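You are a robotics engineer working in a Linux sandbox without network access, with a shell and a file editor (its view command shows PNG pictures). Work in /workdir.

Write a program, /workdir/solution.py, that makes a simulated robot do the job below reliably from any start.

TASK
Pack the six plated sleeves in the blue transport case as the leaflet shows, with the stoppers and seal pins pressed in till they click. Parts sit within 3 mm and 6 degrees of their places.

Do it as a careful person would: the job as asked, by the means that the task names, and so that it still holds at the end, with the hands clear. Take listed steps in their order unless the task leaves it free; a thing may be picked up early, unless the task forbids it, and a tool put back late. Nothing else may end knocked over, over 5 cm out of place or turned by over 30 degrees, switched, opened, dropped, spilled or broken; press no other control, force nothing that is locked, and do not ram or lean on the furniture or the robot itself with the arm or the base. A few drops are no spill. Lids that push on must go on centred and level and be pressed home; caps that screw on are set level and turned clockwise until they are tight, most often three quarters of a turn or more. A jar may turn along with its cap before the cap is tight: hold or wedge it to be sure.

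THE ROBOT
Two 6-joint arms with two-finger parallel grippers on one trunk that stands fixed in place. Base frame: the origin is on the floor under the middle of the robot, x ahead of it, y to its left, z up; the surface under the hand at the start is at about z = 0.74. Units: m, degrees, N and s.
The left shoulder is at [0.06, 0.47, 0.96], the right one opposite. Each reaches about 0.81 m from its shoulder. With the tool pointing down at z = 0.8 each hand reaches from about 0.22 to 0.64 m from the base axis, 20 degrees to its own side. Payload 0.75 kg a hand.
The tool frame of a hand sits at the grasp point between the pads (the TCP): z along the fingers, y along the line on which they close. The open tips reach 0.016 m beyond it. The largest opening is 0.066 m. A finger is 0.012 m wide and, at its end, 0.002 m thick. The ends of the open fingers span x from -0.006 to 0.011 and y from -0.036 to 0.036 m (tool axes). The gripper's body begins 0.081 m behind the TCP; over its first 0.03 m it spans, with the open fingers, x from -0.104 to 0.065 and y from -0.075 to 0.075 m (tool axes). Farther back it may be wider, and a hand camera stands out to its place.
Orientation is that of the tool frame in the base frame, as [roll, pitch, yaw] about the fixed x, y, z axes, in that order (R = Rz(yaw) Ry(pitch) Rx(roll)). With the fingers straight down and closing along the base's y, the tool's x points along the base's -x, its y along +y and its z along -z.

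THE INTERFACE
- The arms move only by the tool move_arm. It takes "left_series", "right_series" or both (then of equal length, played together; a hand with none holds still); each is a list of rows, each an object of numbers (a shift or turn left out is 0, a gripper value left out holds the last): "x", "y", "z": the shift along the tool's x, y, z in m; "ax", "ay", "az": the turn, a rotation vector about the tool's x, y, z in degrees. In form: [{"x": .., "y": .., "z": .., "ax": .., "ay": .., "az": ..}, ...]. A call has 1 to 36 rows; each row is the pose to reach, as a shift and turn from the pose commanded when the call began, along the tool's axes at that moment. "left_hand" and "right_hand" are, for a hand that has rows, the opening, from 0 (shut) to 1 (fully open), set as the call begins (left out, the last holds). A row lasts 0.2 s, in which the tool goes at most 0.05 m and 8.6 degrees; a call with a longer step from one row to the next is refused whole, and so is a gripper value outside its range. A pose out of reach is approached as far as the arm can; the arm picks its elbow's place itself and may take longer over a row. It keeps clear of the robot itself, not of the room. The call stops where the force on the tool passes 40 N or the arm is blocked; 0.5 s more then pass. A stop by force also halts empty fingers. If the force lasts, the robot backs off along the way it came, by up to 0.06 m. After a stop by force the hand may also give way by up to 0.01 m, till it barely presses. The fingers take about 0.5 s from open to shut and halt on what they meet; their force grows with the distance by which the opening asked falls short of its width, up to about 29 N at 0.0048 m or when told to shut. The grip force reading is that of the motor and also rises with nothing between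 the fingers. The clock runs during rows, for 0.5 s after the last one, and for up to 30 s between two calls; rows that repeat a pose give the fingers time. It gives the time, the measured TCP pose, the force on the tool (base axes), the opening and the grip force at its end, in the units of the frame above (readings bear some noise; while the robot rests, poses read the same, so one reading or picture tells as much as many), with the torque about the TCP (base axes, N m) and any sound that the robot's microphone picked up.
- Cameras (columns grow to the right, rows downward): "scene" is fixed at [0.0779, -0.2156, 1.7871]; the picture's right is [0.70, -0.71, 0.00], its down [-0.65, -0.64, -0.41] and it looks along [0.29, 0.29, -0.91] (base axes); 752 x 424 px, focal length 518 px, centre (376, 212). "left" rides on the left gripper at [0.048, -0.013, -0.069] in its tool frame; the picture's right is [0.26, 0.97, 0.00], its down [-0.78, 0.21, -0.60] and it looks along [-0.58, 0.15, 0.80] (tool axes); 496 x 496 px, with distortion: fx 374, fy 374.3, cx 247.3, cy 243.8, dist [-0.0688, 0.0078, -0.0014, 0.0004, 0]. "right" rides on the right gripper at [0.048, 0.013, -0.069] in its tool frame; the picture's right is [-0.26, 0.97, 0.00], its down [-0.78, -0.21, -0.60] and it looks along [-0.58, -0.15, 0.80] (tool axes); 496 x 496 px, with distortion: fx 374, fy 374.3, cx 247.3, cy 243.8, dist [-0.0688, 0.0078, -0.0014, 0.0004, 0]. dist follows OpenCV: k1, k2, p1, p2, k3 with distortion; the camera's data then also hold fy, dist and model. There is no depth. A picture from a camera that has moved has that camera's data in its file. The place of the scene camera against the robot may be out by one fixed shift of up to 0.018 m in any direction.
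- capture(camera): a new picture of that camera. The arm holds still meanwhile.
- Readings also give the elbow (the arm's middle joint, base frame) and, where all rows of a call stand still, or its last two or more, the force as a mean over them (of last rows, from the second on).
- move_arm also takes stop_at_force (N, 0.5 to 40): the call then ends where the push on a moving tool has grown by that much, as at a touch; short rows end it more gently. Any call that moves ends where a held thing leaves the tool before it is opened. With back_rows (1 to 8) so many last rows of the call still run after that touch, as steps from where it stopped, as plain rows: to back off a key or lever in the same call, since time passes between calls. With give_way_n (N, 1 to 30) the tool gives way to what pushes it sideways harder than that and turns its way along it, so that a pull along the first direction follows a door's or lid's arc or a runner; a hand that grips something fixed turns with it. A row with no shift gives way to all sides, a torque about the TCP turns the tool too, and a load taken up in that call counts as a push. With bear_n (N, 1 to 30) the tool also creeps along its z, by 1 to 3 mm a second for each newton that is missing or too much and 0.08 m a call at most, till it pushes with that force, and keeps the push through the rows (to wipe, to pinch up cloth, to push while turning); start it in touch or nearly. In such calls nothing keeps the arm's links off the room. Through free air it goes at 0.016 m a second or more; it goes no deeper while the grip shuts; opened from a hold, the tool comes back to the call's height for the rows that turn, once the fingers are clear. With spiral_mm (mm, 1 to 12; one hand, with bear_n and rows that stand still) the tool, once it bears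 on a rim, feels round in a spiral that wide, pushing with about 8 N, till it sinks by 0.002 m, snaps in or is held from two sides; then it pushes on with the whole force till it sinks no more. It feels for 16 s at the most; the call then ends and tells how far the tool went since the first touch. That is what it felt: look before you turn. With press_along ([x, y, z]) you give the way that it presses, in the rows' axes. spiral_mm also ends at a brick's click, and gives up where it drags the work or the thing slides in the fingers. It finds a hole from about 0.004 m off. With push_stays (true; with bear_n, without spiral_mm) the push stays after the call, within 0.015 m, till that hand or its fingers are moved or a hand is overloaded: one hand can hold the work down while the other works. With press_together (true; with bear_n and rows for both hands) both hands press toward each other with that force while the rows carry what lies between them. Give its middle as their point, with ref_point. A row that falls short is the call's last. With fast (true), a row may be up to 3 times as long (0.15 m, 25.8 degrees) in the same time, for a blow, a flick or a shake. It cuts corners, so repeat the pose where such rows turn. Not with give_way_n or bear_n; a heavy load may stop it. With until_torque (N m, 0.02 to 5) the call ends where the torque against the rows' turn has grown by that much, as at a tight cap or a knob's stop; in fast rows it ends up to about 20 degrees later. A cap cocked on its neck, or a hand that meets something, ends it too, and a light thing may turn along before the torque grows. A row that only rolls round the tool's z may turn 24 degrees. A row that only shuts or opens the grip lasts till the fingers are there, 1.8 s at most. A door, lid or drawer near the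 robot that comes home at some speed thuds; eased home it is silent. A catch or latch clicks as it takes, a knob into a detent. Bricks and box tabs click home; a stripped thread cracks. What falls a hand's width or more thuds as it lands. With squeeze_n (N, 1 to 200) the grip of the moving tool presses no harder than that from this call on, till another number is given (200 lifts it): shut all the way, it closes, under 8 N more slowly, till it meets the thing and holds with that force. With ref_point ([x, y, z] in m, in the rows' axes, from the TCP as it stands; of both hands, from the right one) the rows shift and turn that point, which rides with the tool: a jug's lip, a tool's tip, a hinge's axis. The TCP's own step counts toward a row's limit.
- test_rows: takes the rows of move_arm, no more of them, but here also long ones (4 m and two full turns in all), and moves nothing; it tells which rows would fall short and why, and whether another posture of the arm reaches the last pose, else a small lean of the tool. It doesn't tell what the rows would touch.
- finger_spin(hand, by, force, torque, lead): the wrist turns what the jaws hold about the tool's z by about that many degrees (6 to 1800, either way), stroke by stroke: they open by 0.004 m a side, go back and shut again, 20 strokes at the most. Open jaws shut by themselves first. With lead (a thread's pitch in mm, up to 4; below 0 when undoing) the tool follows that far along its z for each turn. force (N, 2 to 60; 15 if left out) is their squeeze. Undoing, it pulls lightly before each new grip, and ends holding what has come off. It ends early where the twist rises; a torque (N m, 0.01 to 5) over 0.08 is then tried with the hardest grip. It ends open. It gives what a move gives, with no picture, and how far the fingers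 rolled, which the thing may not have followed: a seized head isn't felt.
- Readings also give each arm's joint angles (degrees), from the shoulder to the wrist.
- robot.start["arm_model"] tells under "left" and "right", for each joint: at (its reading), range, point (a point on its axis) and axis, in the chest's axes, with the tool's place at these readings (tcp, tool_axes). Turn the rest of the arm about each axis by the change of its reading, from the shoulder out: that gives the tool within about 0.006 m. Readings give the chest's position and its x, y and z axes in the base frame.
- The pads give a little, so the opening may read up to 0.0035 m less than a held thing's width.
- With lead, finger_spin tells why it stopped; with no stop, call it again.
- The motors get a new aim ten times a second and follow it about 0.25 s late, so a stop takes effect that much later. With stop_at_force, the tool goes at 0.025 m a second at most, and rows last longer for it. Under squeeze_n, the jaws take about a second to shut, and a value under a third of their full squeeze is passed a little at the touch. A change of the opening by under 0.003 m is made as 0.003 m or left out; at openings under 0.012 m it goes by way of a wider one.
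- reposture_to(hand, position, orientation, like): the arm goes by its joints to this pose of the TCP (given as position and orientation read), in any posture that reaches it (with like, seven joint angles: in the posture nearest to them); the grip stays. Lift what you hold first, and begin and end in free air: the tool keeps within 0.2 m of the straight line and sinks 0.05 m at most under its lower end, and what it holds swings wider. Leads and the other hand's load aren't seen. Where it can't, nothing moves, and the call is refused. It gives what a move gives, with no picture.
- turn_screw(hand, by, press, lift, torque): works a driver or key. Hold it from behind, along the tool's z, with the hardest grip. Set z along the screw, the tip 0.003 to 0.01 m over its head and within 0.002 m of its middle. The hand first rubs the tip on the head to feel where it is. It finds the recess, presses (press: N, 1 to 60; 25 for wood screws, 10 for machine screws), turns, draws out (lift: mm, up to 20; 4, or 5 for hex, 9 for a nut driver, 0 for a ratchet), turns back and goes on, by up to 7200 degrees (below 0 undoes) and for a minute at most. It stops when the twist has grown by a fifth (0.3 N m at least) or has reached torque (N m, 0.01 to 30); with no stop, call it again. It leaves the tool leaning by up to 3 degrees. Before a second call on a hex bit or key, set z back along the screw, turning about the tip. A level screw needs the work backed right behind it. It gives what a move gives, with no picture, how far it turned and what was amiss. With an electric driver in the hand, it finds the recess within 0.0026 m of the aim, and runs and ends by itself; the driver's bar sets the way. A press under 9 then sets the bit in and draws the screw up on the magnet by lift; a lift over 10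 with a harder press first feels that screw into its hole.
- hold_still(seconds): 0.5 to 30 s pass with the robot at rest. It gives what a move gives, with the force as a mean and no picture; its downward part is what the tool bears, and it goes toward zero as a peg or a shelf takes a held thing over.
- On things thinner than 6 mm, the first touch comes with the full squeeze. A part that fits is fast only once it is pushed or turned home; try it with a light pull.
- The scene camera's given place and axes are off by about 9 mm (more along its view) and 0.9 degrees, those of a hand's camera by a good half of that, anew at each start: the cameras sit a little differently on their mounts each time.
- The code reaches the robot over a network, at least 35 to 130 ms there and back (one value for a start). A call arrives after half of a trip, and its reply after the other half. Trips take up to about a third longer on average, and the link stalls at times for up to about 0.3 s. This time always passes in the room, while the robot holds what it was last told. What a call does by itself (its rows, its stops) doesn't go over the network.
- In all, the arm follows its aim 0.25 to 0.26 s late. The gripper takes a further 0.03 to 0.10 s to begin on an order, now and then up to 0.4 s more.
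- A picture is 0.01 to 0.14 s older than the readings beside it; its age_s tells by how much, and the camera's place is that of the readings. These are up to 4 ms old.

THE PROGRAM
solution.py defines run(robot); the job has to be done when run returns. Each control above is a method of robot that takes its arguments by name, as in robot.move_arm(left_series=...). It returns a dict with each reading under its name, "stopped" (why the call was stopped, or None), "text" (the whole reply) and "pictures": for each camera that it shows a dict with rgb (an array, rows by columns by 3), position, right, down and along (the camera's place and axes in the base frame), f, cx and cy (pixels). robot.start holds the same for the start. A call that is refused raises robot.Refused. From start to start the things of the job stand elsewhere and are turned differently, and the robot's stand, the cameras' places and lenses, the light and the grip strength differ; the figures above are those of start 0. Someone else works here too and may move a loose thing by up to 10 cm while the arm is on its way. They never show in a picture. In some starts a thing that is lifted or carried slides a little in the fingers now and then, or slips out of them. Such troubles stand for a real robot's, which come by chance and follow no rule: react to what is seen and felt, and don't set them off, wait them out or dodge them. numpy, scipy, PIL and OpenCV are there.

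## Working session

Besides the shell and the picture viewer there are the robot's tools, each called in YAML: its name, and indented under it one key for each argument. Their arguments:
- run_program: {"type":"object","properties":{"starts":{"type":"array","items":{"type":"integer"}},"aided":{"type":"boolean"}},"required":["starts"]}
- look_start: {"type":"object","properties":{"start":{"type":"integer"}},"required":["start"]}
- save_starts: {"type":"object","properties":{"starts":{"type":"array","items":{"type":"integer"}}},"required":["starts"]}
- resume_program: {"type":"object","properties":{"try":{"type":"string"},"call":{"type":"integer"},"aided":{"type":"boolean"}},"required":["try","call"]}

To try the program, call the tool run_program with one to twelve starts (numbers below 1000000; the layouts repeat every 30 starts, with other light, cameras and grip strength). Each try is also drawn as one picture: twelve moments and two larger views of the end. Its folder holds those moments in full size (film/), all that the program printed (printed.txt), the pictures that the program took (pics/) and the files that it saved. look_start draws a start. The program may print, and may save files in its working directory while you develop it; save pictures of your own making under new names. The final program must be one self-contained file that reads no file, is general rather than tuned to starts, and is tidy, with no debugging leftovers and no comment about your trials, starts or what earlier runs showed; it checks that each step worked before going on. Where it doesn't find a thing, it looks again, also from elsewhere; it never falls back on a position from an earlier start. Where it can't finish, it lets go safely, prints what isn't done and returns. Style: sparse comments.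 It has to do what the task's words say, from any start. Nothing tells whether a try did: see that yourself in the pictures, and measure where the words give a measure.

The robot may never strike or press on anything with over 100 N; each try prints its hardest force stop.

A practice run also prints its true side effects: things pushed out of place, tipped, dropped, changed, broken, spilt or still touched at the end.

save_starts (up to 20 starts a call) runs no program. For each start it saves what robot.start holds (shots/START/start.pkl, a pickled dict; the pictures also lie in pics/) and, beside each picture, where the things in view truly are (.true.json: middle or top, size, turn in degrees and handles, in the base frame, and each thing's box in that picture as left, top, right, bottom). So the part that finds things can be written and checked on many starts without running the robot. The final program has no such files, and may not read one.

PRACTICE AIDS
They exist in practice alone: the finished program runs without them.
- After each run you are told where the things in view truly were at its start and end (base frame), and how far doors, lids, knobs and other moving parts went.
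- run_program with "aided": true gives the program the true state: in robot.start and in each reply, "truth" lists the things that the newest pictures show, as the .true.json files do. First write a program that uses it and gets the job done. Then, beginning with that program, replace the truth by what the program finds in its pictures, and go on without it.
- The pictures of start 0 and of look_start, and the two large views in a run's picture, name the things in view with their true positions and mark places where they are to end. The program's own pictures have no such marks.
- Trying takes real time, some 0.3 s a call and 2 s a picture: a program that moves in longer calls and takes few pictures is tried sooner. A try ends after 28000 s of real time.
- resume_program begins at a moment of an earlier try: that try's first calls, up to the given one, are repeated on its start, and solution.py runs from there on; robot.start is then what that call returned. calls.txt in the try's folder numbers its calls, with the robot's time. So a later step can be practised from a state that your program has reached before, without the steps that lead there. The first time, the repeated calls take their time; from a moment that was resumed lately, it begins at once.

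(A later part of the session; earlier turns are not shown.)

```bash
cd /workdir && cat src/d_vision.py
```

```text
# ---------------------------------------------------------------- pictures

COLOURS = {
    'blue': lambda u, v, light: (v - 0.5 * u - np.clip(0.4 + 0.6 * light, 0.53, 0.66)) / 0.15,
    'green': lambda u, v, light: np.minimum(-u - 0.36, 0.35 - v) / 0.15,
    'red': lambda u, v, light: (u - 0.45) / 0.15,
    'gold': lambda u, v, light: np.minimum(-v - 1.6 * u - 0.13, u + 0.3) / 0.08,
    'brown': lambda u, v, light: np.min([u - 0.055, 0.4 - u, (v + 1.6 * u + 0.1) / 2], 0) / 0.035,
    'wood': lambda u, v, light: np.minimum(0.16 - np.hypot(u, v), (light - 0.55) / 2) / 0.05,
    'black': lambda u, v, light: (0.6 - light) / 0.1,
    'dark': lambda u, v, light: (0.33 - light) / 0.1,
    'white': lambda u, v, light: np.min([v - 0.11, 0.66 - v + 0.5 * u, 0.05 - u, (light - 0.42) / 2], 0) / 0.07,
}
BORDER = 14


def sample(image, uv):
    uv = uv.astype(np.float32)
    return cv2.remap(image, uv[..., 0], uv[..., 1], cv2.INTER_LINEAR)


def chroma(rgb):
    logs = np.log(np.maximum(rgb, 0) + 4)
    return logs[..., 0] - logs[..., 1], logs[..., 2] - logs[..., 1]


def wood_colour(image):
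    """Chroma and brightness of the table top in a picture that shows much of it."""
    pixels = image[::3, ::3].reshape(-1, 3)
    pixels = pixels[pixels.max(1) > 60]
    uv = np.array(chroma(pixels)).T
    counts, us, vs = np.histogram2d(*uv.T, (18, 22), [[-0.02, 0.34], [-0.58, -0.14]])
    i, j = np.unravel_index(cv2.GaussianBlur(counts, (0, 0), 1).argmax(), counts.shape)
    near = norm(uv - [us[i] + 0.01, vs[j] + 0.01], axis=1) < 0.06
    return np.r_[np.median(uv[near], 0), np.median(pixels[near, 1])] if near.sum() > 1500 else None


class View:
    """An undistorted picture of a hand camera."""

    def __init__(self, arm, picture, of_fingers=False):
        self.arm, self.q = arm, arm.q
        self.focal = np.array([picture['f'], picture['fy']])
        self.middle = np.array([picture['cx'], picture['cy']]) + BORDER
        K = np.array([[picture['f'], 0, picture['cx']], [0, picture['fy'], picture['cy']], [0, 0, 1]])
        rows, columns = picture['rgb'].shape[:2]
        mx, my = cv2.initUndistortRectifyMap(K, np.array(picture['dist'], float), None, K + np.outer([BORDER, BORDER, 0], [0, 0, 1]),
                                             (columns + 2 * BORDER, rows + 2 * BORDER), cv2.CV_32FC1)
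        self.image = cv2.GaussianBlur(cv2.remap(picture['rgb'], mx, my, cv2.INTER_CUBIC).astype(np.float32), (0, 0), 0.7)
        self.free = ((mx > 1) & (my > 1) & (mx < columns - 2) & (my < rows - 2)).astype(np.float32)
        if not of_fingers:
            self.free[cv2.dilate(self.paint(finger_solids(arm.width), inv(arm.mount)), np.ones((9, 9))) > 0] = 0
        wood = wood_colour(self.image)
        if wood is not None:
            arm.woods.append(wood)
        self.update()

    def update(self):
        self.pose = self.arm.tool(self.q) @ self.arm.mount
        self.from_world = inv(self.pose)

    def pixels(self, C):
        return C[..., :2] / np.maximum(C[..., 2:], 1e-3) * self.focal + self.middle

    def ground(self, uv, z):
        ray = self.pose[:3, :3] @ np.r_[(uv - self.middle) / self.focal, 1]
        return self.pose[:3, 3] + ray * (z - self.pose[2, 3]) / min(ray[2], -0.05)

    def paint(self, solids, T, scale=1):
        mask = np.zeros(self.free[::scale, ::scale].shape, np.uint8)
        for solid in solids:
            uv = np.clip(self.pixels(apply(T, solid)) / scale, -2e4, 2e4)
            cv2.fillConvexPoly(mask, cv2.convexHull(np.round(uv * 16).astype(np.int32)), 1, shift=4)
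        return mask

    def score(self, colour, rgb):
        """From -1 to 1: how surely these pixels have that colour."""
        wood = np.median(self.arm.woods, 0)
        u, v = chroma(rgb)
        return np.clip(COLOURS[colour](u - wood[0], v - wood[1], rgb[..., 1] / wood[2]), -1, 1)

    def contour(self, shape, T, step=4):
        """Points of the shape on its outline, and the outline's normals in the picture."""
        hulls, points, normals, owners = [], [], [], []
        for solid in shape.solids:
            C = apply(T, solid)
            if C[:, 2].min() < 0.008:
                continue
            uv = self.pixels(C)
            i = cv2.convexHull(uv.astype(np.float32), returnPoints=False)[:, 0]
            j = np.roll(i, -1)
            length = norm(uv[j] - uv[i], axis=1) + 1e-9
            n = (uv[j] - uv[i])[:, ::-1] * [1, -1] / length[:, None]
            n *= np.sign((n * (uv[i] - uv[i].mean(0))).sum())
            run = np.r_[0, np.cumsum(length)]
            t = np.arange(step / 2, run[-1], step)
            e = np.searchsorted(run, t) - 1
            a = (t - run[e]) / length[e]
            a = a * C[i[e], 2] / (a * C[i[e], 2] + (1 - a) * C[j[e], 2])
            points.append(solid[i[e]] + (solid[j[e]] - solid[i[e]]) * a[:, None])
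            normals.append(n[e])
            owners.append(np.full(len(e), len(hulls)))
            hulls.append((n, (n * uv[i]).sum(1)))
        if not hulls:
            return np.zeros((0, 3)), np.zeros((0, 2))
        X, N, owner = map(np.concatenate, (points, normals, owners))
        uv = self.pixels(apply(T, X))
        keep = self.shows(uv)
        X, N, owner, outside = X[keep], N[keep], owner[keep], (uv + 2 * N)[keep]
        keep = np.ones(len(X), bool)
        for k, (n, d) in enumerate(hulls):
            keep &= (owner == k) | ((outside @ n.T - d).max(1) > 0)
        return X[keep], N[keep]

    def shows(self, uv):
        i = np.clip(np.round(uv), 0, np.array(self.free.shape[::-1]) - 1).astype(int)
        return self.free[i[..., 1], i[..., 0]] * (i > 0).all(-1) > 0

    def covered(self, part):
        solids = [s for s in part.shape.solids + part.shape.plain if apply(self.from_world @ part.pose, s)[:, 2].max() > 0.02]
        return cv2.dilate(self.paint(solids, self.from_world @ part.pose, 2), np.ones((5, 5))) > 0

    def guess(self, shape, rest, uv, area, signed):
        """Slides a resting pose over a patch: how well it matches, and where."""
        middle = apply(rest, shape.solids[0].mean(0))
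        at = self.ground(uv, TABLE + middle[2])
        if not in_area(at):
            return None
        for _ in range(2):
            mask = self.paint(shape.solids, self.from_world @ shift(*(at - middle)) @ rest, 2)
            if not 0.15 < area / max(mask.sum(), 1) < 5:
                return None
            template = 2.0 * mask - cv2.dilate(mask, np.ones((7, 7)))
            x, y, w, h = cv2.boundingRect((template != 0).astype(np.uint8))
            r = int(0.45 * max(w, h))
            window = np.pad(signed, r)[y:y + h + 2 * r, x:x + w + 2 * r]
            match = cv2.matchTemplate(window, template[y:y + h, x:x + w].astype(np.float32), cv2.TM_CCORR)
            uv = uv + 2 * (np.array(np.unravel_index(match.argmax(), match.shape))[::-1] - r)
            at = self.ground(uv, TABLE + middle[2])
        return (match.max(), shift(*(at - middle)) @ rest) if in_area(at) else None

    def edges(self, shape, where, others, reach):
        """Outline points with a colour edge nearby: points, normals, edge places and the number sought."""
        T = self.from_world @ where
        X, N = self.contour(shape, T)
        eye, P = self.pose[:3, 3], apply(where, X)
        keep = ~hidden(apply(inv(where), eye), X, shape.planes[len(shape.solids):], -0.0006)
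        lone = keep.copy()
        for other in others:
            in_line = blocks(other, eye, eye + (P - eye) * 3, 0.0012)
            if in_line.any():
                keep &= ~(in_line if other.shape.colour == shape.colour else blocks(other, eye, P, 0.0012))
                lone &= ~in_line | (other.shape.colour == 'blue')
        X, N, lone = X[keep], N[keep], lone[keep]
        if len(X) < 4:
            return X[:0], N[:0], np.zeros(0), 0
        uv, t = self.pixels(apply(T, X)), np.arange(-reach - 4, reach + 5)
        at = uv[:, None] + N[:, None] * t[:, None]
        rgb = sum(sample(self.image, at + k * N[:, None, ::-1] * [1, -1]) for k in (-1.2, 0, 1.2)) / 3
        windows = np.lib.stride_tricks.sliding_window_view
        free = windows(sample(self.free, at) > 0.99, 8, 1).all(2)
        steps = windows(self.score(shape.colour, rgb), 8, 1) @ np.repeat([1., -1.], 4) * free
        if shape.colour in ('gold', 'white', 'red'):
            against_case = windows(self.score('blue', rgb), 8, 1) @ np.repeat([-1., 1.], 4) * free
            steps = np.maximum(steps, against_case * lone[:, None])
        k, row = np.argmax(steps - 0.06 * abs(t[3:-4] + 0.5), 1), np.arange(len(X))
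        good = steps[row, k] > 4.2
        run = rgb[row[:, None], k[:, None] + np.arange(8)]
        inner, outer = run[:, :2].mean(1), run[:, -2:].mean(1)
        d = inner - outer - 0.7 * (inner - outer).mean(1, keepdims=True)
        share = ((run - outer[:, None]) * d[:, None]).sum(2) / (((inner - outer) * d).sum(1)[:, None] + 1e-6)
        edge = (N * uv).sum(1) + t[k] + np.clip(share, -0.3, 1.3).sum(1) - 0.5
        return X[good], N[good], edge[good], int((good | free[:, reach]).sum())


def in_area(point):
    return 0.2 < point[0] < 0.85 and abs(point[1]) < 0.68


def hidden(eye, ends, solids, margin):
    """Which lines of sight pass through any of the solids, given by their planes."""
    out = np.zeros(len(ends), bool)
    for planes in solids:
        a = planes[:, :3] @ eye + planes[:, 3] - margin
        b = ends @ planes[:, :3].T + planes[:, 3] - margin
        t = a / np.where(a == b, 1e-12, a - b)
        enter = np.where(a > 0, np.where(b < 0, t, 2), 0).max(1)
        out |= enter < np.where((b > 0) & (a <= 0), t, 1).min(1)
    return out


def blocks(part, eye, ends, margin):
    rays, towards = ends - eye, part.centre - eye
    t = np.clip(rays @ towards / (rays * rays).sum(1), 0, 1)
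    near = norm(rays * t[:, None] - towards, axis=1) < part.shape.radius + margin
    if near.any():
        back = inv(part.pose)
        near[near] = hidden(apply(back, eye), apply(back, ends[near]), part.shape.planes, margin)
    return near


class Fit:
    """Pose of a shape whose outline matches the views; doubt is the prior's covariance in the given frame."""

    def __init__(self, shape, where, views, others, frame, doubt, reaches=(16, 8, 4, 3), view_doubt=spread(0.3, 0.1)):
        x, local, prior = np.zeros(6), inv(frame) @ where, np.linalg.inv(doubt)
        for reach in reaches:
            found = [view.edges(shape, frame @ twist(x) @ local, others, reach) for view in views]
            sigma = max(reach / 4, 0.6)
            for _ in range(4):
                H, g, misses, moved = prior.copy(), prior @ x, [], twist(x) @ local
                for view, (X, N, edge, _) in zip(views, found):
                    T, P = view.from_world @ frame, apply(moved, X)
                    C = apply(T, P)
                    miss, pull = (N * view.pixels(C)).sum(1) - edge, N * view.focal
                    slope = np.c_[pull, -(pull * C[:, :2]).sum(1) / C[:, 2]] / C[:, 2:] @ T[:3, :3]
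                    J = np.c_[slope, np.cross(P, slope)]
                    weighted = J.T * 0.2 / (sigma ** 2 + miss ** 2)
                    soften = np.linalg.inv(np.eye(6) + weighted @ J @ view_doubt)
                    H, g = H + soften @ weighted @ J, g + soften @ weighted @ miss
                    misses.append(miss)
                x = untwist(twist(-np.linalg.solve(H, g)) @ twist(x))
        self.pose, self.change, self.doubt = frame @ twist(x) @ local, x, np.linalg.inv(H)
        self.information = H - prior
        self.sought = sum(f[3] for f in found)
        self.hits = int((abs(np.concatenate(misses)) < 1.3).sum())
        self.share, self.merit = self.hits / max(self.sought, 1), self.hits - 0.5 * self.sought
        self.absent = self.sought > 24 and self.share < (0.25 if shape is SLEEVE else 0.35)


def search(shape, views, known, verify):
    """Yields fits for patches of the shape's colour that no known part explains."""
    for view in views:
        signed = (view.score(shape.colour, view.image) * view.free)[::2, ::2].astype(np.float32)
        for part in known:
            signed[view.covered(part)] = 0
        patches = cv2.morphologyEx((signed > 0.3).astype(np.uint8), cv2.MORPH_OPEN, np.ones((2, 2)))
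        _, labels, stats, middles = cv2.connectedComponentsWithStats(patches)
        for k in 1 + np.argsort(-stats[1:, 4])[:12]:
            if stats[k, 4] < 12 or signed[labels == k].mean() < 0.3:
                continue
            guesses = []
            for rests in (shape.rests, shape.falls):
                tried = [view.guess(shape, rest, 2 * middles[k], stats[k, 4], signed) for rest in rests]
                guesses += sorted(filter(None, tried), key=lambda guess: -guess[0])[:4]
            fits = [verify(view, where) for score, where in guesses if score > 0.8 * max(guess[0] for guess in guesses)]
            if any(fits):
                best = max((fit for fit in fits if fit), key=lambda fit: fit.merit)
                signed[view.covered(Part(shape, best.pose))] = 0
                yield best


def wrong_way_up(sleeve, views, others):
    """Whether the cross holes and the groove, which lie by the castellated end, show in the sleeve's lower half."""
    angle, z = grid(np.arange(0, 360, 5), np.arange(4, 54.5, 0.5) * MM)
    outward = apply(turn('z', angle), [1, 0, 0])
    points, marks, count = apply(sleeve.pose, outward * 0.017 + np.outer(z, [0, 0, 1])), np.zeros(101), 1
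    for view in views:
        rays, uv = view.pose[:3, 3] - points, view.pixels(apply(view.from_world, points))
        seen = view.shows(uv) & ((outward @ sleeve.pose[:3, :3].T * rays).sum(1) > 0.45 * norm(rays, axis=1))
        for other in others:
            seen &= ~blocks(other, view.pose[:3, 3], points, 0.002)
        lines = np.log(sample(view.image[..., 1], uv.reshape(72, -1, 2)).clip(4))[seen.reshape(72, -1).all(1)]
        marks += np.clip(np.median(lines, 1, keepdims=True) - lines - 0.15, 0, 0.6).sum(0) if len(lines) else 0
        count += len(lines)
    dbg('   ends', marks[4:40].sum() / count, marks[-40:-4].sum() / count, count)
    return marks[4:40].sum() > marks[-40:-4].sum()


GROUND = np.stack(np.meshgrid(np.arange(0.1, 0.898, 0.004), np.arange(-0.7, 0.698, 0.004), [TABLE], indexing='ij'), -1)[:, :, 0]


def from_above(views, colour, excused=()):
    """Mean score of a colour over the plane of the table; what the excused parts cover counts faintly in its favour."""
    total, count = 0, 0.01
    for view in views:
        uv = np.clip(view.pixels(apply(view.from_world, GROUND)), 0, 999)
        score, weight = view.score(colour, sample(view.image, uv)), 1.0 * view.shows(uv)
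        if excused:
            covered = sample(np.any([view.covered(part) for part in excused], 0).astype(np.float32), uv / 2) > 0
            score[covered], weight[covered] = 1, 0.1 * weight[covered]
        total, count = total + weight * score, count + weight
    return (total / count).astype(np.float32)


# ---------------------------------------------------------------- calibration

CALIBRATION_DOUBT = np.r_[0.8, 0.8, 0.8, 2.5, 2.5, 2.5, [0.0012] * 3, 0.004, 0.009, 0.004, [0.002] * 3, [0.003] * 3, [0.3] * 3]


def calibrate(arms, sightings, place):
    """Fits both arms' errors and the case's place (x, y, yaw) to sightings of it; gives the place and the misses."""
    def misses(z):
        out = [z[:42] / np.tile(CALIBRATION_DOUBT, 2)]
        for arm, x in zip(arms, z[:42].reshape(2, -1)):
            arm.calibrate(x)
            mine = [s[1:] for s in sightings if s[0] is arm]
            if mine:
                q, seen, weight = map(np.array, zip(*mine))
                error = untwist(inv(arm.tool(q) @ arm.mount @ seen) @ on_table(*z[42:]))
                error = (weight @ error[..., None])[..., 0]
                out.append((error / (1 + (error ** 2).sum(1, keepdims=True) / 25) ** 0.25).ravel())
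        return np.concatenate(out)

    scale = np.r_[CALIBRATION_DOUBT, CALIBRATION_DOUBT, 0.01, 0.01, 2]
    start = np.r_[arms[0].calibration, arms[1].calibration, place]
    best = least_squares(lambda z: misses(z * scale), start / scale, method='lm', xtol=1e-5, ftol=1e-5).x * scale
    return best[42:], norm(misses(best)[42:].reshape(-1, 6), axis=1)


def sighting(view, fit):
    soft = fit.information @ np.linalg.inv(np.eye(6) + spread(0.25, 0.12) @ fit.information)
    values, vectors = np.linalg.eigh((soft + soft.T) / 2)
    return view.arm, view.q, view.from_world @ fit.pose, np.sqrt(np.maximum(values, 0))[:, None] * vectors.T


def find_mount(arm, views):
    """Fits the camera's place on the hand to the outline of the fingers."""
    doubt = spread((6, 6, 10), 0.5)
    for k, (view, width) in enumerate(views + views):
        fingers = Shape('fingers', 'black', [s / MM for s in finger_solids(width)[:4]])
        fit = Fit(fingers, view.pose @ inv(arm.mount), [view], [], view.pose, doubt,
                  (48, 24, 12, 6, 3) if k == 0 else (12, 6, 3), spread(0.15, 0.03))
        if fit.hits > 60:
            arm.mount, doubt = inv(fit.pose) @ view.pose, fit.doubt
    return doubt[0, 0] < MM ** 2
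```

```bash
cd /workdir && cat src/f_scene.py
```

```text
# ---------------------------------------------------------------- knowing the table

ON_TABLE = spread((10, 10, 0.6), (0.25, 0.25, 15))
IN_RACK = spread((3, 3, 0.5), (1.5, 1.5, 1))
UNSEEN = Part(Shape('anything', None, [box((100, 990), 790, (0, 110)), box((670, 990), 790, (0, 280))]), on_table(0, 0))
STAND = Part(Shape('stand', None, [box((0, 205), 790, (0, 85)), *mirrored(box((0, 140), (300, 640), (0, 125)), 1),
                                   *mirrored(box((0, 125), (405, 535), (0, 260)), 1)]), on_table(0, 0))
WANTED = {HOOD: 1, RACK: 1, BLOCK: 1, SLEEVE: 6, STOPPER: 6, PIN: 2, LONG: 1, SHORT: 2}


class Scene:
    """Where things are, and how to move the hands among them."""

    def __init__(self, robot):
        self.robot = robot
        self.arms = [Arm(robot, 'left'), Arm(robot, 'right')]
        self.parts, self.case, self.top = [UNSEEN], None, None
        self.sightings = []

    def all(self, shape):
        return [part for part in self.parts if part.shape is shape]

    def packed(self, shape):
        return [part for part in self.all(shape) if part.holder]

    def loose(self, shape):
        return [part for part in self.all(shape) if not part.holder]

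    def held(self):
        return [arm.load for arm in self.arms if arm.load]

    def others(self, *parts):
        return [part for part in self.parts if part not in parts and part is not UNSEEN]

    def terrain(self, *without):
        gone = [*without, *self.held()]
        return Terrain([STAND] + [part for part in self.parts if part not in gone and part.holder not in gone], self.top)

    def route(self, arm, T, terrain):
        """Joint angles up, across and down to a pose, no higher than is needed."""
        here = arm.tool()
        points = np.vstack(hand_points(arm.width) + ((apply(arm.grasp, skin(arm.load.shape)),) if arm.load else ()))
        for lift in (0, 0.01, 0.02, 0.035, 0.05, 0.07, 0.1, 0.13, 0.17, 0.22, 0.28):
            top = max(here[2, 3], T[2, 3]) + lift
            up, down = (arm.climb(P, np.linspace(0, top - P[2, 3], int((top - P[2, 3] + 0.014) / 0.015) + 1)) for P in (here, T))
            up, down = (folded(path, min(max(up[-1, 2], down[-1, 2]), STRETCHED)) for path in (up, down))
            span = max(abs(down[-1] - up[-1]) / [3, 3, 4, 6, 6, 7])
            across = up[-1] + np.outer(ease(int(span) + 1), down[-1] - up[-1])
            swept = arm.tool(np.linspace(up[-1], down[-1], 3 * int(span) + 2))
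            safe = norm((T - here)[:2, 3]) < 0.09 or apply(swept, points)[..., 2].min() > TABLE + 0.066
            if safe and terrain.room(swept, points).min() == len(MARGINS):
                break
        return [*up[1:], *across, *down[-2::-1]]

    def travel(self, arm, T, width=None):
        for other in self.arms:
            if other is not arm and not other.parked:
                self.park(other)
        arm.parked = False
        for _ in range(3):
            if arm.follow(self.route(arm, T, self.terrain()), learn=arm.in_step, width=width):
                return arm.in_step or arm.sync()
        raise Trouble(f'the {arm.side} arm is blocked')

    def park(self, arm):
        T = shift(*arm.shoulder[:2], 1.0) @ turn('z', -5 * arm.sign) @ shift(0.25) @ aim(0, 0)
        if arm.follow(self.route(arm, T, self.terrain()), learn=arm.in_step) and not arm.in_step:
            arm.sync()
        arm.parked = True

    def see(self, arm, of_fingers=False):
        view = View(arm, self.robot.capture(camera=arm.side)['pictures'][arm.side], of_fingers)
        if arm.load:
            arm.load.pose = arm.tool(view.q) @ arm.grasp
        return view

    def vantages(self, arm, part, turns, distances, width, where=None):
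        """Reachable, free tool poses that show a part: poses, shares in sight and distances."""
        points = apply(part.pose if where is None else where, skin(part.shape))
        points = points[::len(points) // 60 + 1]
        k, d, up, side = grid(range(len(turns)), distances, (-0.05, -0.25, -0.42), (-0.2, 0, 0.2))
        ray = np.c_[side, up, np.ones(len(up))]
        aimed = apply(arm.mount, ray / norm(ray, axis=1, keepdims=True) * d[:, None])
        T = shift(*points.mean(0)) @ pose(turns[k, :3, :3]) @ shift(*-aimed.T)
        q = arm.joints(T)
        keep = (arm.slack(q) > 4) & (q[:, 4] > 17)
        keep[keep] = self.terrain().hand_room(T[keep], width) == len(MARGINS)
        if arm.load and keep.any():
            keep[keep] = self.terrain().room(T[keep], apply(arm.grasp, skin(arm.load.shape))) == len(MARGINS)
        T, d = T[keep], d[keep]
        local = apply(inv(T), points).reshape(-1, 3)
        C = apply(inv(arm.mount), local)
        shown = (abs(C[:, :2]).max(1) < 0.62 * C[:, 2])
        screens = [Part(Shape('fingers', 'black', [s / MM for s in finger_solids(width)]), np.eye(4))]
        for screen in screens + ([Part(arm.load.shape, arm.grasp)] if arm.load else []):
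            shown[shown] = ~blocks(screen, arm.mount[:3, 3], local[shown], 0.001)
        shown = shown.reshape(len(T), len(points))
        best = np.argsort(d - shown.mean(1))[:max(40, len(turns))]
        for i in best:
            for other in self.others(part, arm.load):
                if other.holder is not part:
                    shown[i] &= ~blocks(other, apply(T[i] @ arm.mount, np.zeros(3)), points, 0)
        return T[best], shown[best].mean(1), d[best]

    def facing(self, arm, point):
        return np.degrees(np.arctan2(*(point - arm.shoulder)[1::-1]))

    def tour(self, arm, part, count, distances):
        """Views of a part from postures that differ as much as they can."""
        azimuth, tilt, lean, roll = grid((-30, 0, 30), (-15, 0, 15, 30, 45), (-10, 10), (-80, -40, 0, 40, 80, 130, -130))
        turns = aim(self.facing(arm, part.centre) + azimuth, tilt) @ turn('x', lean) @ turn('z', roll)
        T, shares, _ = self.vantages(arm, part, turns, distances, arm.width)
        T = T[shares >= 0.8 * shares.max(initial=0)]
        q, chosen = arm.joints(T) * [3, 2, 1.5, 1, 1.5, 0.8], [0]
        for _ in range(min(count, len(T)) - 1):
            chosen.append(norm(q[:, None] - q[chosen], axis=2).min(1).argmax())
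        for i in sorted(chosen[:len(T)], key=lambda i: q[i, 5]):
            self.travel(arm, T[i])
            yield self.see(arm)

    def overview(self, swing=0):
        views = []
        for arm in self.arms:
            for azimuth, r in ((10, 0.25), (-20, 0.25), (-48, 0.25), (-72, 0.3), (-55, 0.47), (-30, 0.45), (-5, 0.45)):
                T = shift(*arm.shoulder[:2], 1.0) @ turn('z', arm.sign * azimuth + swing / 3) @ shift(r) @ aim(swing, 0)
                self.travel(arm, T, None if arm.load else OPENING)
                views.append(self.see(arm))
        return views

    def learn_hands(self):
        for arm in self.arms:
            self.park(arm)
        for arm in self.arms:
            views = []
            for azimuth, width in ((-20, OPENING), (-5, 0.03), (10, 0.008), (-40, 0.045), (-60, OPENING)):
                self.travel(arm, shift(*arm.shoulder[:2], 0.95) @ turn('z', arm.sign * azimuth) @ shift(0.28) @ aim(0, -10), width)
                views.append((self.see(arm, of_fingers=True), arm.width))
            if not arm.woods or not find_mount(arm, views):
                raise Trouble(f'the {arm.side} camera shows no table or no fingers')

    def sight_case(self, view, rough=False):
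        """Adds a sighting of the case, if the view gives a good one."""
        where = self.case.pose
        if rough:
            signed = (view.score('blue', view.image) * view.free)[::2, ::2].astype(np.float32)
            uv = view.pixels(apply(view.from_world @ where, CASE.solids[0].mean(0)))
            guess = view.guess(CASE, pose(where[:3, :3]), uv, view.paint(CASE.solids, view.from_world @ where, 2).sum(), signed)
            where = guess[1] if guess else where
        fit = Fit(CASE, where, [view], [], where, spread(15, 4), (20, 10, 5, 3, 3), spread(0, 0))
        if fit.hits > 70 and fit.share > 0.7:
            self.sightings.append(sighting(view, fit))
            return fit

    def recalibrate(self, views):
        place, misses = calibrate(self.arms, self.sightings, [*self.case.pose[:2, 3], yaw_of(self.case.pose)])
        self.case.pose = on_table(*place)
        for view in views:
            view.update()
        return misses

    def learn_arms(self, views):
        """Calibrates the arms on the case; tells whether all sightings agree, as they do if it stood still."""
        def verify(view, where):
            fit = Fit(CASE, where, [view], [], where, spread((20, 20, 12), (3, 3, 10)), (20, 10, 5, 3))
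            return fit if fit.hits > 90 and fit.share > 0.7 and abs(fit.pose[2, 3] - TABLE) < 0.04 else None

        found = next(search(CASE, views, [], verify), None)
        if found is None:
            return False
        self.case, self.sightings = Part(CASE, on_table(*found.pose[:2, 3], yaw_of(found.pose))), []
        for arm in self.arms[::-1]:
            for view in self.tour(arm, self.case, 12, (0.24, 0.28, 0.33)):
                if self.sight_case(view, rough=True) and len(self.sightings) % 4 == 0:
                    self.recalibrate([])
            if sum(s[0] is arm for s in self.sightings) < 5:
                return False
        self.recalibrate(views)
        for view in views:
            self.sight_case(view)
        return np.percentile(self.recalibrate(views), 90) < 6

    def find_leaflet(self, views):
        (x, y, _), white, best = GROUND[100:].reshape(-1, 3).T, from_above(views, 'white')[100:], (0,)
        for yaw in range(-30, 31):
            u, v, _ = apply(turn('z', -yaw), np.c_[np.array(grid(range(-40, 41), range(-62, 63))).T * 4, np.zeros(81 * 125)]).T
            template = np.where((0 < u) & (abs(v) < 210), 1, -1) * (abs(u) < 24) * (abs(v) < 245)
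            match = cv2.filter2D(white, -1, template.reshape(81, 125).astype(np.float32), borderType=cv2.BORDER_CONSTANT)[:75]
            best = max(best, (match.max(), x[match.argmax()], y[match.argmax()], yaw))
        return [Part(LEAFLET, on_table(*best[1:]))] if best[0] > 500 else []

    def find_top(self, views):
        """Maps the table top, less a rim along its edges and round unknown things."""
        bare = cv2.medianBlur((from_above(views, 'wood', self.others()) > 0.8).astype(np.uint8), 9)
        self.top = cv2.distanceTransform(bare, cv2.DIST_L2, 3) * 0.004 > 0.026

    def settled_fit(self, shape, where, views, others, doubt=ON_TABLE):
        centre = apply(where, shape.centre)
        views = [v for v in views if norm(v.pose[:3, 3] - centre) < 0.6 and
                 v.shows(v.pixels(apply(v.from_world @ where, shape.corners))).any()]
        views = sorted(views, key=lambda v: norm(v.pose[:3, 3] - centre))[:6]
        return Fit(shape, where, views, others, shift(*centre), doubt) if views else None

    def discover(self, shape, views):
        """Adds the parts of a shape that are still missing and that the views show on the table."""
        known, found = self.others(), []

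        def rivals(where):
            return [part for part in found if norm(part.centre - apply(where, shape.centre)) < 0.022]

        def verify(_, where):
            fit = self.settled_fit(shape, where, views, known + [part for part in found if part not in rivals(where)])
            return fit if fit and fit.hits >= 16 and fit.share > 0.55 else None

        for fit in search(shape, views, known, verify):
            part, beaten = Part(shape, fit.pose), rivals(fit.pose)
            part.merit = fit.merit
            if all(rival.merit < part.merit for rival in beaten) and all(norm(part.centre - old.centre) > 0.015 for old in self.all(shape)):
                found = [other for other in found if other not in beaten] + [part]
        for part in sorted(found, key=lambda part: -part.merit)[:self.lacking(shape)]:
            if shape is SLEEVE and part.fallen and wrong_way_up(part, views, known + [other for other in found if other is not part]):
                part.pose = part.pose @ shift(*2 * shape.centre) @ UPSIDE_DOWN
            self.parts.append(part)

    def find_dividers(self, views):
        """Dividers are too thin to be searched for; they are tried in the slots of the rack."""
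        for rack in self.all(RACK):
            options = []
            for yaw in (0, 180):
                options.append([])
                for shape, slots in ((LONG, (0.035,)), (SHORT, (0, -0.035))):
                    places = [rack.pose @ turn('z', yaw) @ shift(0, y, 0.008) for y in slots]
                    fits = [self.settled_fit(shape, where, views, self.others(), IN_RACK) for where in places
                            if all(norm((part.pose - where)[:2, 3]) > 0.02 for part in self.loose(shape))]
                    fits = sorted((fit for fit in fits if fit and fit.hits > 15 and fit.share > 0.3), key=lambda fit: -fit.merit)
                    options[-1] += [(shape, fit) for fit in fits[:self.lacking(shape)]]
            best = max(options, key=lambda fits: sum(fit.hits - 0.3 * fit.sought for _, fit in fits))
            dbg('   dividers', [[(f.hits, f.sought) for _, f in o] for o in options])
            self.parts += [Part(shape, fit.pose) for shape, fit in best]

    def lacking(self, shape):
        return WANTED[shape] - len(self.all(shape))

    def take_stock(self, views):
        """Looks for whatever is missing; tells whether all is there."""
        for shape in WANTED:
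            if self.lacking(shape) and shape not in DIVIDERS:
                self.discover(shape, views)
        if any(map(self.lacking, DIVIDERS)):
            self.find_dividers(views)
        return not any(map(self.lacking, WANTED))

    def survey(self):
        self.learn_hands()
        for swing in (0, 30, -30, 0):
            views = self.overview(swing)
            if self.learn_arms(views):
                break
            dbg('TROUBLE calibration')
        else:
            raise Trouble('the cameras do not make out the case')
        self.parts += [self.case] + self.find_leaflet(views)
        for swing in (30, -30):
            if self.take_stock(views):
                break
            views += self.overview(swing)
        else:
            self.take_stock(views)
        self.parts.remove(UNSEEN)
        self.find_top(views)
```

```bash
cd /workdir && cat src/h_work.py
```

```text
# ---------------------------------------------------------------- handling parts

IN_HAND = spread((1.5, 0.4, 1.5), (1.5, 4, 1.5))
UNCLICKED = {STOPPER: 0.002, PIN: 0.011}
ENTRY = {SLEEVE: 0.036, STOPPER: 0.0105, HOOD: 0.058, PIN: 0.015}


def slid(part, where):
    """The pose of a part with the place and heading of a measured pose."""
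    moved = where @ inv(part.pose)
    return shift(*apply(moved, part.centre)[:2]) @ turn('z', yaw_of(moved)) @ shift(*-part.centre[:2]) @ part.pose


class Handler(Scene):
    """Takes parts up and puts them down, by sight."""

    def looks(self, part):
        """The shape by which a part shows best, and the parts that may hide it."""
        if part is self.case and self.packed(HOOD):
            return CLOSED, self.others(part, *self.packed(HOOD))
        if part.shape is SLEEVE and part.holder:
            return BORE, self.others(part)
        return part.shape, self.others(part)

    def measure(self, part, view, where):
        shape, others = self.looks(part)
        spun = 0.01 if part.shape in SMALL and abs(where[2, 2]) > 0.9 else 3
        lean = 1.2 if shape in DIVIDERS else 0.4
        fit = Fit(shape, where, [view], others, shift(*apply(where, shape.centre)),
                  spread((4, 4, 1.5), (lean, lean, spun)), (24, 12, 6, 3, 3), spread(0, 0))
        dbg('   measure', view.n, shape.name, fit.hits, fit.sought, pr(twist(fit.change)), 'sd', np.sqrt(np.diag(fit.doubt))[:3] * 1e3)
        return fit

    def locate(self, part, view):
        """The pose of a part as this view has it, so that the arm's errors there cancel."""
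        if view is None:
            return part.pose
        where = self.locate(part.holder, view) @ part.place if part.holder else part.pose
        fit = self.measure(part, view, where)
        if fit.absent:
            raise Lost(part)
        if fit.hits < 14 or fit.share < 0.5:
            return where
        part.pose = slid(part, fit.pose)
        return fit.pose

    def check_grasp(self, arm, view):
        part, frame = arm.load, arm.tool() @ shift(*TIP)
        same, near, far = (Fit(part.shape, part.pose, [view], self.others(part), frame, IN_HAND * scale, reaches, spread(0, 0))
                           for scale, reaches in ((0.05, (4, 3)), (1, (16, 8, 4, 3)), (9, (40, 24, 12, 6, 3))))
        best = same
        for fit, least in ((near, 2), (far, 7)):
            if fit.hits - 0.3 * fit.sought > best.hits - 0.22 * best.sought + least:
                best = fit
        dbg('   in hand', view.n, part.shape.name, [(f.hits, f.sought) for f in (same, near, far)], pr(twist(best.change)), 'w', arm.width)
        if best.hits > 20:
            arm.grasp, part.pose = inv(arm.tool()) @ best.pose, best.pose

    def look_at(self, arm, part, near, width=None):
        """Goes to where a part shows well, with the hand turned much as at a given pose."""
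        tilt, azimuth = grid((0, -12, -24, 12), (0, -20, 20))
        turns = turn('z', azimuth) @ near @ turn('y', -tilt)
        T, shares, d = self.vantages(arm, part, turns, 0.13 + part.shape.radius * np.array([0.6, 1.2]), width or arm.width)
        if not len(T):
            return None
        away = np.degrees(norm(untwist(inv(T) @ near)[:, 3:], axis=1))
        self.travel(arm, T[np.argmax(shares - d - away / 150)], width)
        return self.see(arm)

    def reach_for(self, move):
        """Brings the open fingers round a part; gives the part's pose as this arm sees it."""
        arm, part = move.arm, move.part
        self.locate(part, self.look_at(arm, part, move.reach(part.pose), move.opening))
        above = apply(part.pose, part.shape.corners)[:, 2].max() - apply(part.pose @ move.grasp, TIP)[2] + 0.016
        self.travel(arm, shift(z=above) @ move.reach(part.pose), move.opening)
        seen = self.locate(part, self.see(arm))
        T = move.reach(seen)
        arm.settle(shift(z=above - 0.007) @ T, TIP, (1.2, 1.2, 2.5), 1.2, 4)
        arm.line(shift(z=0.001) @ T, 0.006)
        if arm.height(T, TIP) > 0.007:
            raise Lost(part)
        arm.settle(T, TIP, (0.8, 0.8, 1), 1, 5)
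        return seen

    @staticmethod
    def close_on(move, seen):
        arm, part, T = move.arm, move.part, seen @ move.grasp
        arm.grip(0)
        dbg('   gripped', arm.width, pr(inv(T @ shift(*TIP)) @ arm.tool() @ shift(*TIP)), 'q', arm.q)
        if abs(arm.width - GRIPS[part.shape].width) > 0.004 or arm.width < SHUT:
            arm.grip(move.opening)
            raise Lost(part)
        # The pads centre the part between them and square it up; the rest of the offset stays.
        offset = untwist(shift(*-TIP) @ inv(arm.tool()) @ T @ shift(*TIP)) * [1, 0, 1, 0, 1, 0]
        arm.grasp = shift(*TIP) @ twist(offset) @ shift(*-TIP) @ inv(move.grasp)
        arm.load, arm.choice = part, move.choice
        part.holder, part.place = None, arm.tool() @ arm.grasp

    @staticmethod
    def square_up(move, seen):
        """Shuts the fingers askew on a part and lets go again; one that wedges instead of turning is lifted as it is."""
        arm, part = move.arm, move.part
        arm.grip(0)
        dbg('   squared', arm.width, 'skew', move.skew, 'q', arm.q)
        if arm.width > GRIPS[part.shape].width + 0.002:
            arm.load, arm.choice, arm.grasp = part, move.choice, inv(arm.tool()) @ seen
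            raise Stuck(f'the {part.shape.name} sits askew in the hand')
        part.pose = about(apply(part.pose @ move.grasp, TIP), move.skew) @ part.pose
        arm.grip(GRIPS[part.shape].opening)
        arm.line(shift(z=0.035) @ arm.tool(), 0.006, learn=False)

    def take(self, move):
        arm, seen = move.arm, self.reach_for(move)
        if move.skew:
            return self.square_up(move, seen)
        self.close_on(move, seen)
        arm.line(shift(z=0.03) @ arm.tool(), 0.006)
        self.check_grasp(arm, self.see(arm))

    def drag(self, move, place, foot=0):
        """Shifts a part a little, barely lifted, to a place; what it stands on lies foot below it."""
        arm, part, holder = move.arm, move.part, move.part.holder
        seen = self.reach_for(move)
        target = seen @ inv(part.place) @ place
        self.close_on(move, seen)
        self.bring(arm, shift(z=0.004) @ seen)
        self.bring(arm, shift(z=0.003) @ target, learn=False)
        arm.settle(shift(z=0.002) @ target @ inv(arm.grasp), apply(arm.grasp, [0, 0, -foot]), (0.4, 0.4, 1), 0.6)
        self.release(arm, holder)

    def line_up(self, move, offset, guide=None):
        """Holds the load at an offset from its target; gives the target as this arm sees it on the guiding part."""
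        arm, target = move.arm, move.target
        seat, planned = guide and inv(guide.pose) @ target, target @ move.grasp
        self.travel(arm, target @ offset @ inv(arm.grasp))
        for _ in range(3):
            view = self.see(arm)
            self.check_grasp(arm, view)
            if guide:
                target = self.locate(guide, view) @ seat
                move.target = guide.pose @ seat
            if move.part.shape in SMALL:
                target = target @ turn('z', yaw_of(inv(target) @ planned @ arm.grasp))
            off = untwist(inv(target @ offset) @ arm.load.pose)
            dbg('   off', pr(twist(off)))
            if norm(off[:2]) < 0.003 and norm(off[3:]) < 0.04:
                break
            self.hold_at(arm, target @ offset, tries=3)
        return target

    @staticmethod
    def hold_at(arm, where, **options):
        arm.settle(where @ inv(arm.grasp), arm.grasp[:3, 3], **options)

    @staticmethod
    def bring(arm, where, **options):
        arm.line(where @ inv(arm.grasp), 0.005, **options)
        dbg('    bring', pr(inv(where) @ arm.tool() @ arm.grasp), 'Fz', arm.force[2])

    @staticmethod
    def lower(arm, where, **options):
        return arm.lower(where @ inv(arm.grasp), arm.grasp[:3, 3], **options)

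    @staticmethod
    def release(arm, holder=None):
        part, arm.load = arm.load, None
        part.holder = holder
        part.pose = arm.tool() @ arm.grasp
        arm.grip(GRIPS[part.shape].loose)
        arm.line(shift(z=0.035) @ arm.tool(), 0.006, learn=False)

    def set_down(self, move):
        arm = move.arm
        target = self.line_up(move, inv(move.target) @ shift(z=0.016) @ move.target)
        self.bring(arm, shift(z=0.005) @ target)
        self.hold_at(arm, shift(z=0.004) @ target, mm=(1.5, 1.5, 2), degrees=1.2, tries=4)
        left = self.lower(arm, target)
        if left > 0.005 + 0.1 * move.part.shape.radius:
            raise Trouble(f'something lies under the {move.part.shape.name}')
        if left > 0.003:
            self.bring(arm, target, learn=False)
        self.release(arm)
        move.part.pose = target

    def slot_in(self, move):
        """A divider goes in with one corner first, which then feels for the wall."""
        arm, half = move.arm, move.part.shape.corners[:, 0].max()
        side = -np.sign((move.target @ inv(arm.grasp) @ arm.mount - move.target)[:3, 3] @ move.target[:3, 0])

        def leaning(inward, z, rise=0.007):
            return shift(side * (half - inward), 0, z) @ turn('y', side * np.degrees(rise / 2 / half)) @ shift(-side * half)

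        target = self.line_up(move, leaning(0.0025, 0.048), self.case)
        self.hold_at(arm, target @ leaning(0.0025, 0.04), degrees=0.6)
        self.bring(arm, target @ leaning(0.0025, 0.0335), wiggle=False)
        self.bring(arm, target @ leaning(-0.0015, 0.033), learn=False, wiggle=False)
        self.bring(arm, target @ leaning(-0.002, 0.031, 0), learn=False, wiggle=False)
        left = self.lower(arm, target @ leaning(-0.0015, -0.001, 0))
        # Once between its guides, a divider that binds is pushed on; pulled back, it would lift the case.
        if 0.004 < left < 0.03:
            left = self.lower(arm, target @ shift(z=-0.001), force=16)
        if left > 0.004:
            raise Trouble(f'the {move.part.shape.name} does not slide in')

    def stand_in(self, move):
        arm = move.arm
        target = self.line_up(move, shift(z=ENTRY[SLEEVE] + 0.013), self.case)
        self.hold_at(arm, shift(z=ENTRY[SLEEVE] + 0.005) @ target, mm=(0.8, 0.8, 2))
        if self.lower(arm, shift(z=ENTRY[SLEEVE] - 0.006) @ target) > 0.003:
            raise Trouble('the sleeve does not enter its cell')
        self.bring(arm, shift(z=0.005) @ target)
        if arm.height(target @ inv(arm.grasp), arm.grasp[:3, 3]) > 0.011:
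            raise Trouble('something lies in the cell')
        self.hold_at(arm, shift(z=0.002) @ target)

    def press_in(self, move):
        """After each miss it looks again and aims a little aside, since the parts are too light to feel along."""
        arm, part = move.arm, move.part
        inside, pitch = (0.005, 0.0005) if part.shape is STOPPER else (0.013, 0.0011)
        guide = self.case if part.shape is PIN else min(self.packed(SLEEVE), key=lambda s: norm((s.pose - move.target)[:2, 3]))
        arm.snaps = 0
        for k in 5 * (part.failures % 3) + np.arange(5):
            target = self.line_up(move, shift(z=ENTRY[part.shape] + 0.013), guide)
            # A push drifts away from the shoulder.
            inward = apply(turn('z', self.facing(arm, target[:3, 3])), [-0.0005, 0, 0])
            target = shift(*inward + apply(turn('z', 137.5 * k), [pitch * np.sqrt(k), 0, 0])) @ target
            self.hold_at(arm, shift(z=ENTRY[part.shape] + 0.003) @ target)
            left = self.lower(arm, shift(z=0.002) @ target) + 0.002
            dbg('   HOP', part.shape.name, k, '%.1f' % (left * 1e3))
            if left < inside:
                arm.press(arm.grasp[:3, 3], left + 0.005)
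            if arm.snaps:
                return
        raise Trouble(f'the {part.shape.name} does not click in')

    def cover(self, move):
        arm = move.arm
        target = self.line_up(move, shift(z=ENTRY[HOOD] + 0.013)) @ shift((0, 0, 2, -2, 3.5, -3.5)[move.part.failures % 6] * MM)
        self.hold_at(arm, shift(z=ENTRY[HOOD] + 0.004) @ target, mm=(1, 1, 2))
        if self.lower(arm, shift(z=0.027) @ target) < 0.004:
            self.hold_at(arm, shift(z=0.025) @ target, degrees=(0.6, 0.6, 0.35))
            if self.lower(arm, shift(z=-0.001) @ target) < 0.005:
                return
        raise Trouble('the hood does not slide on')
```

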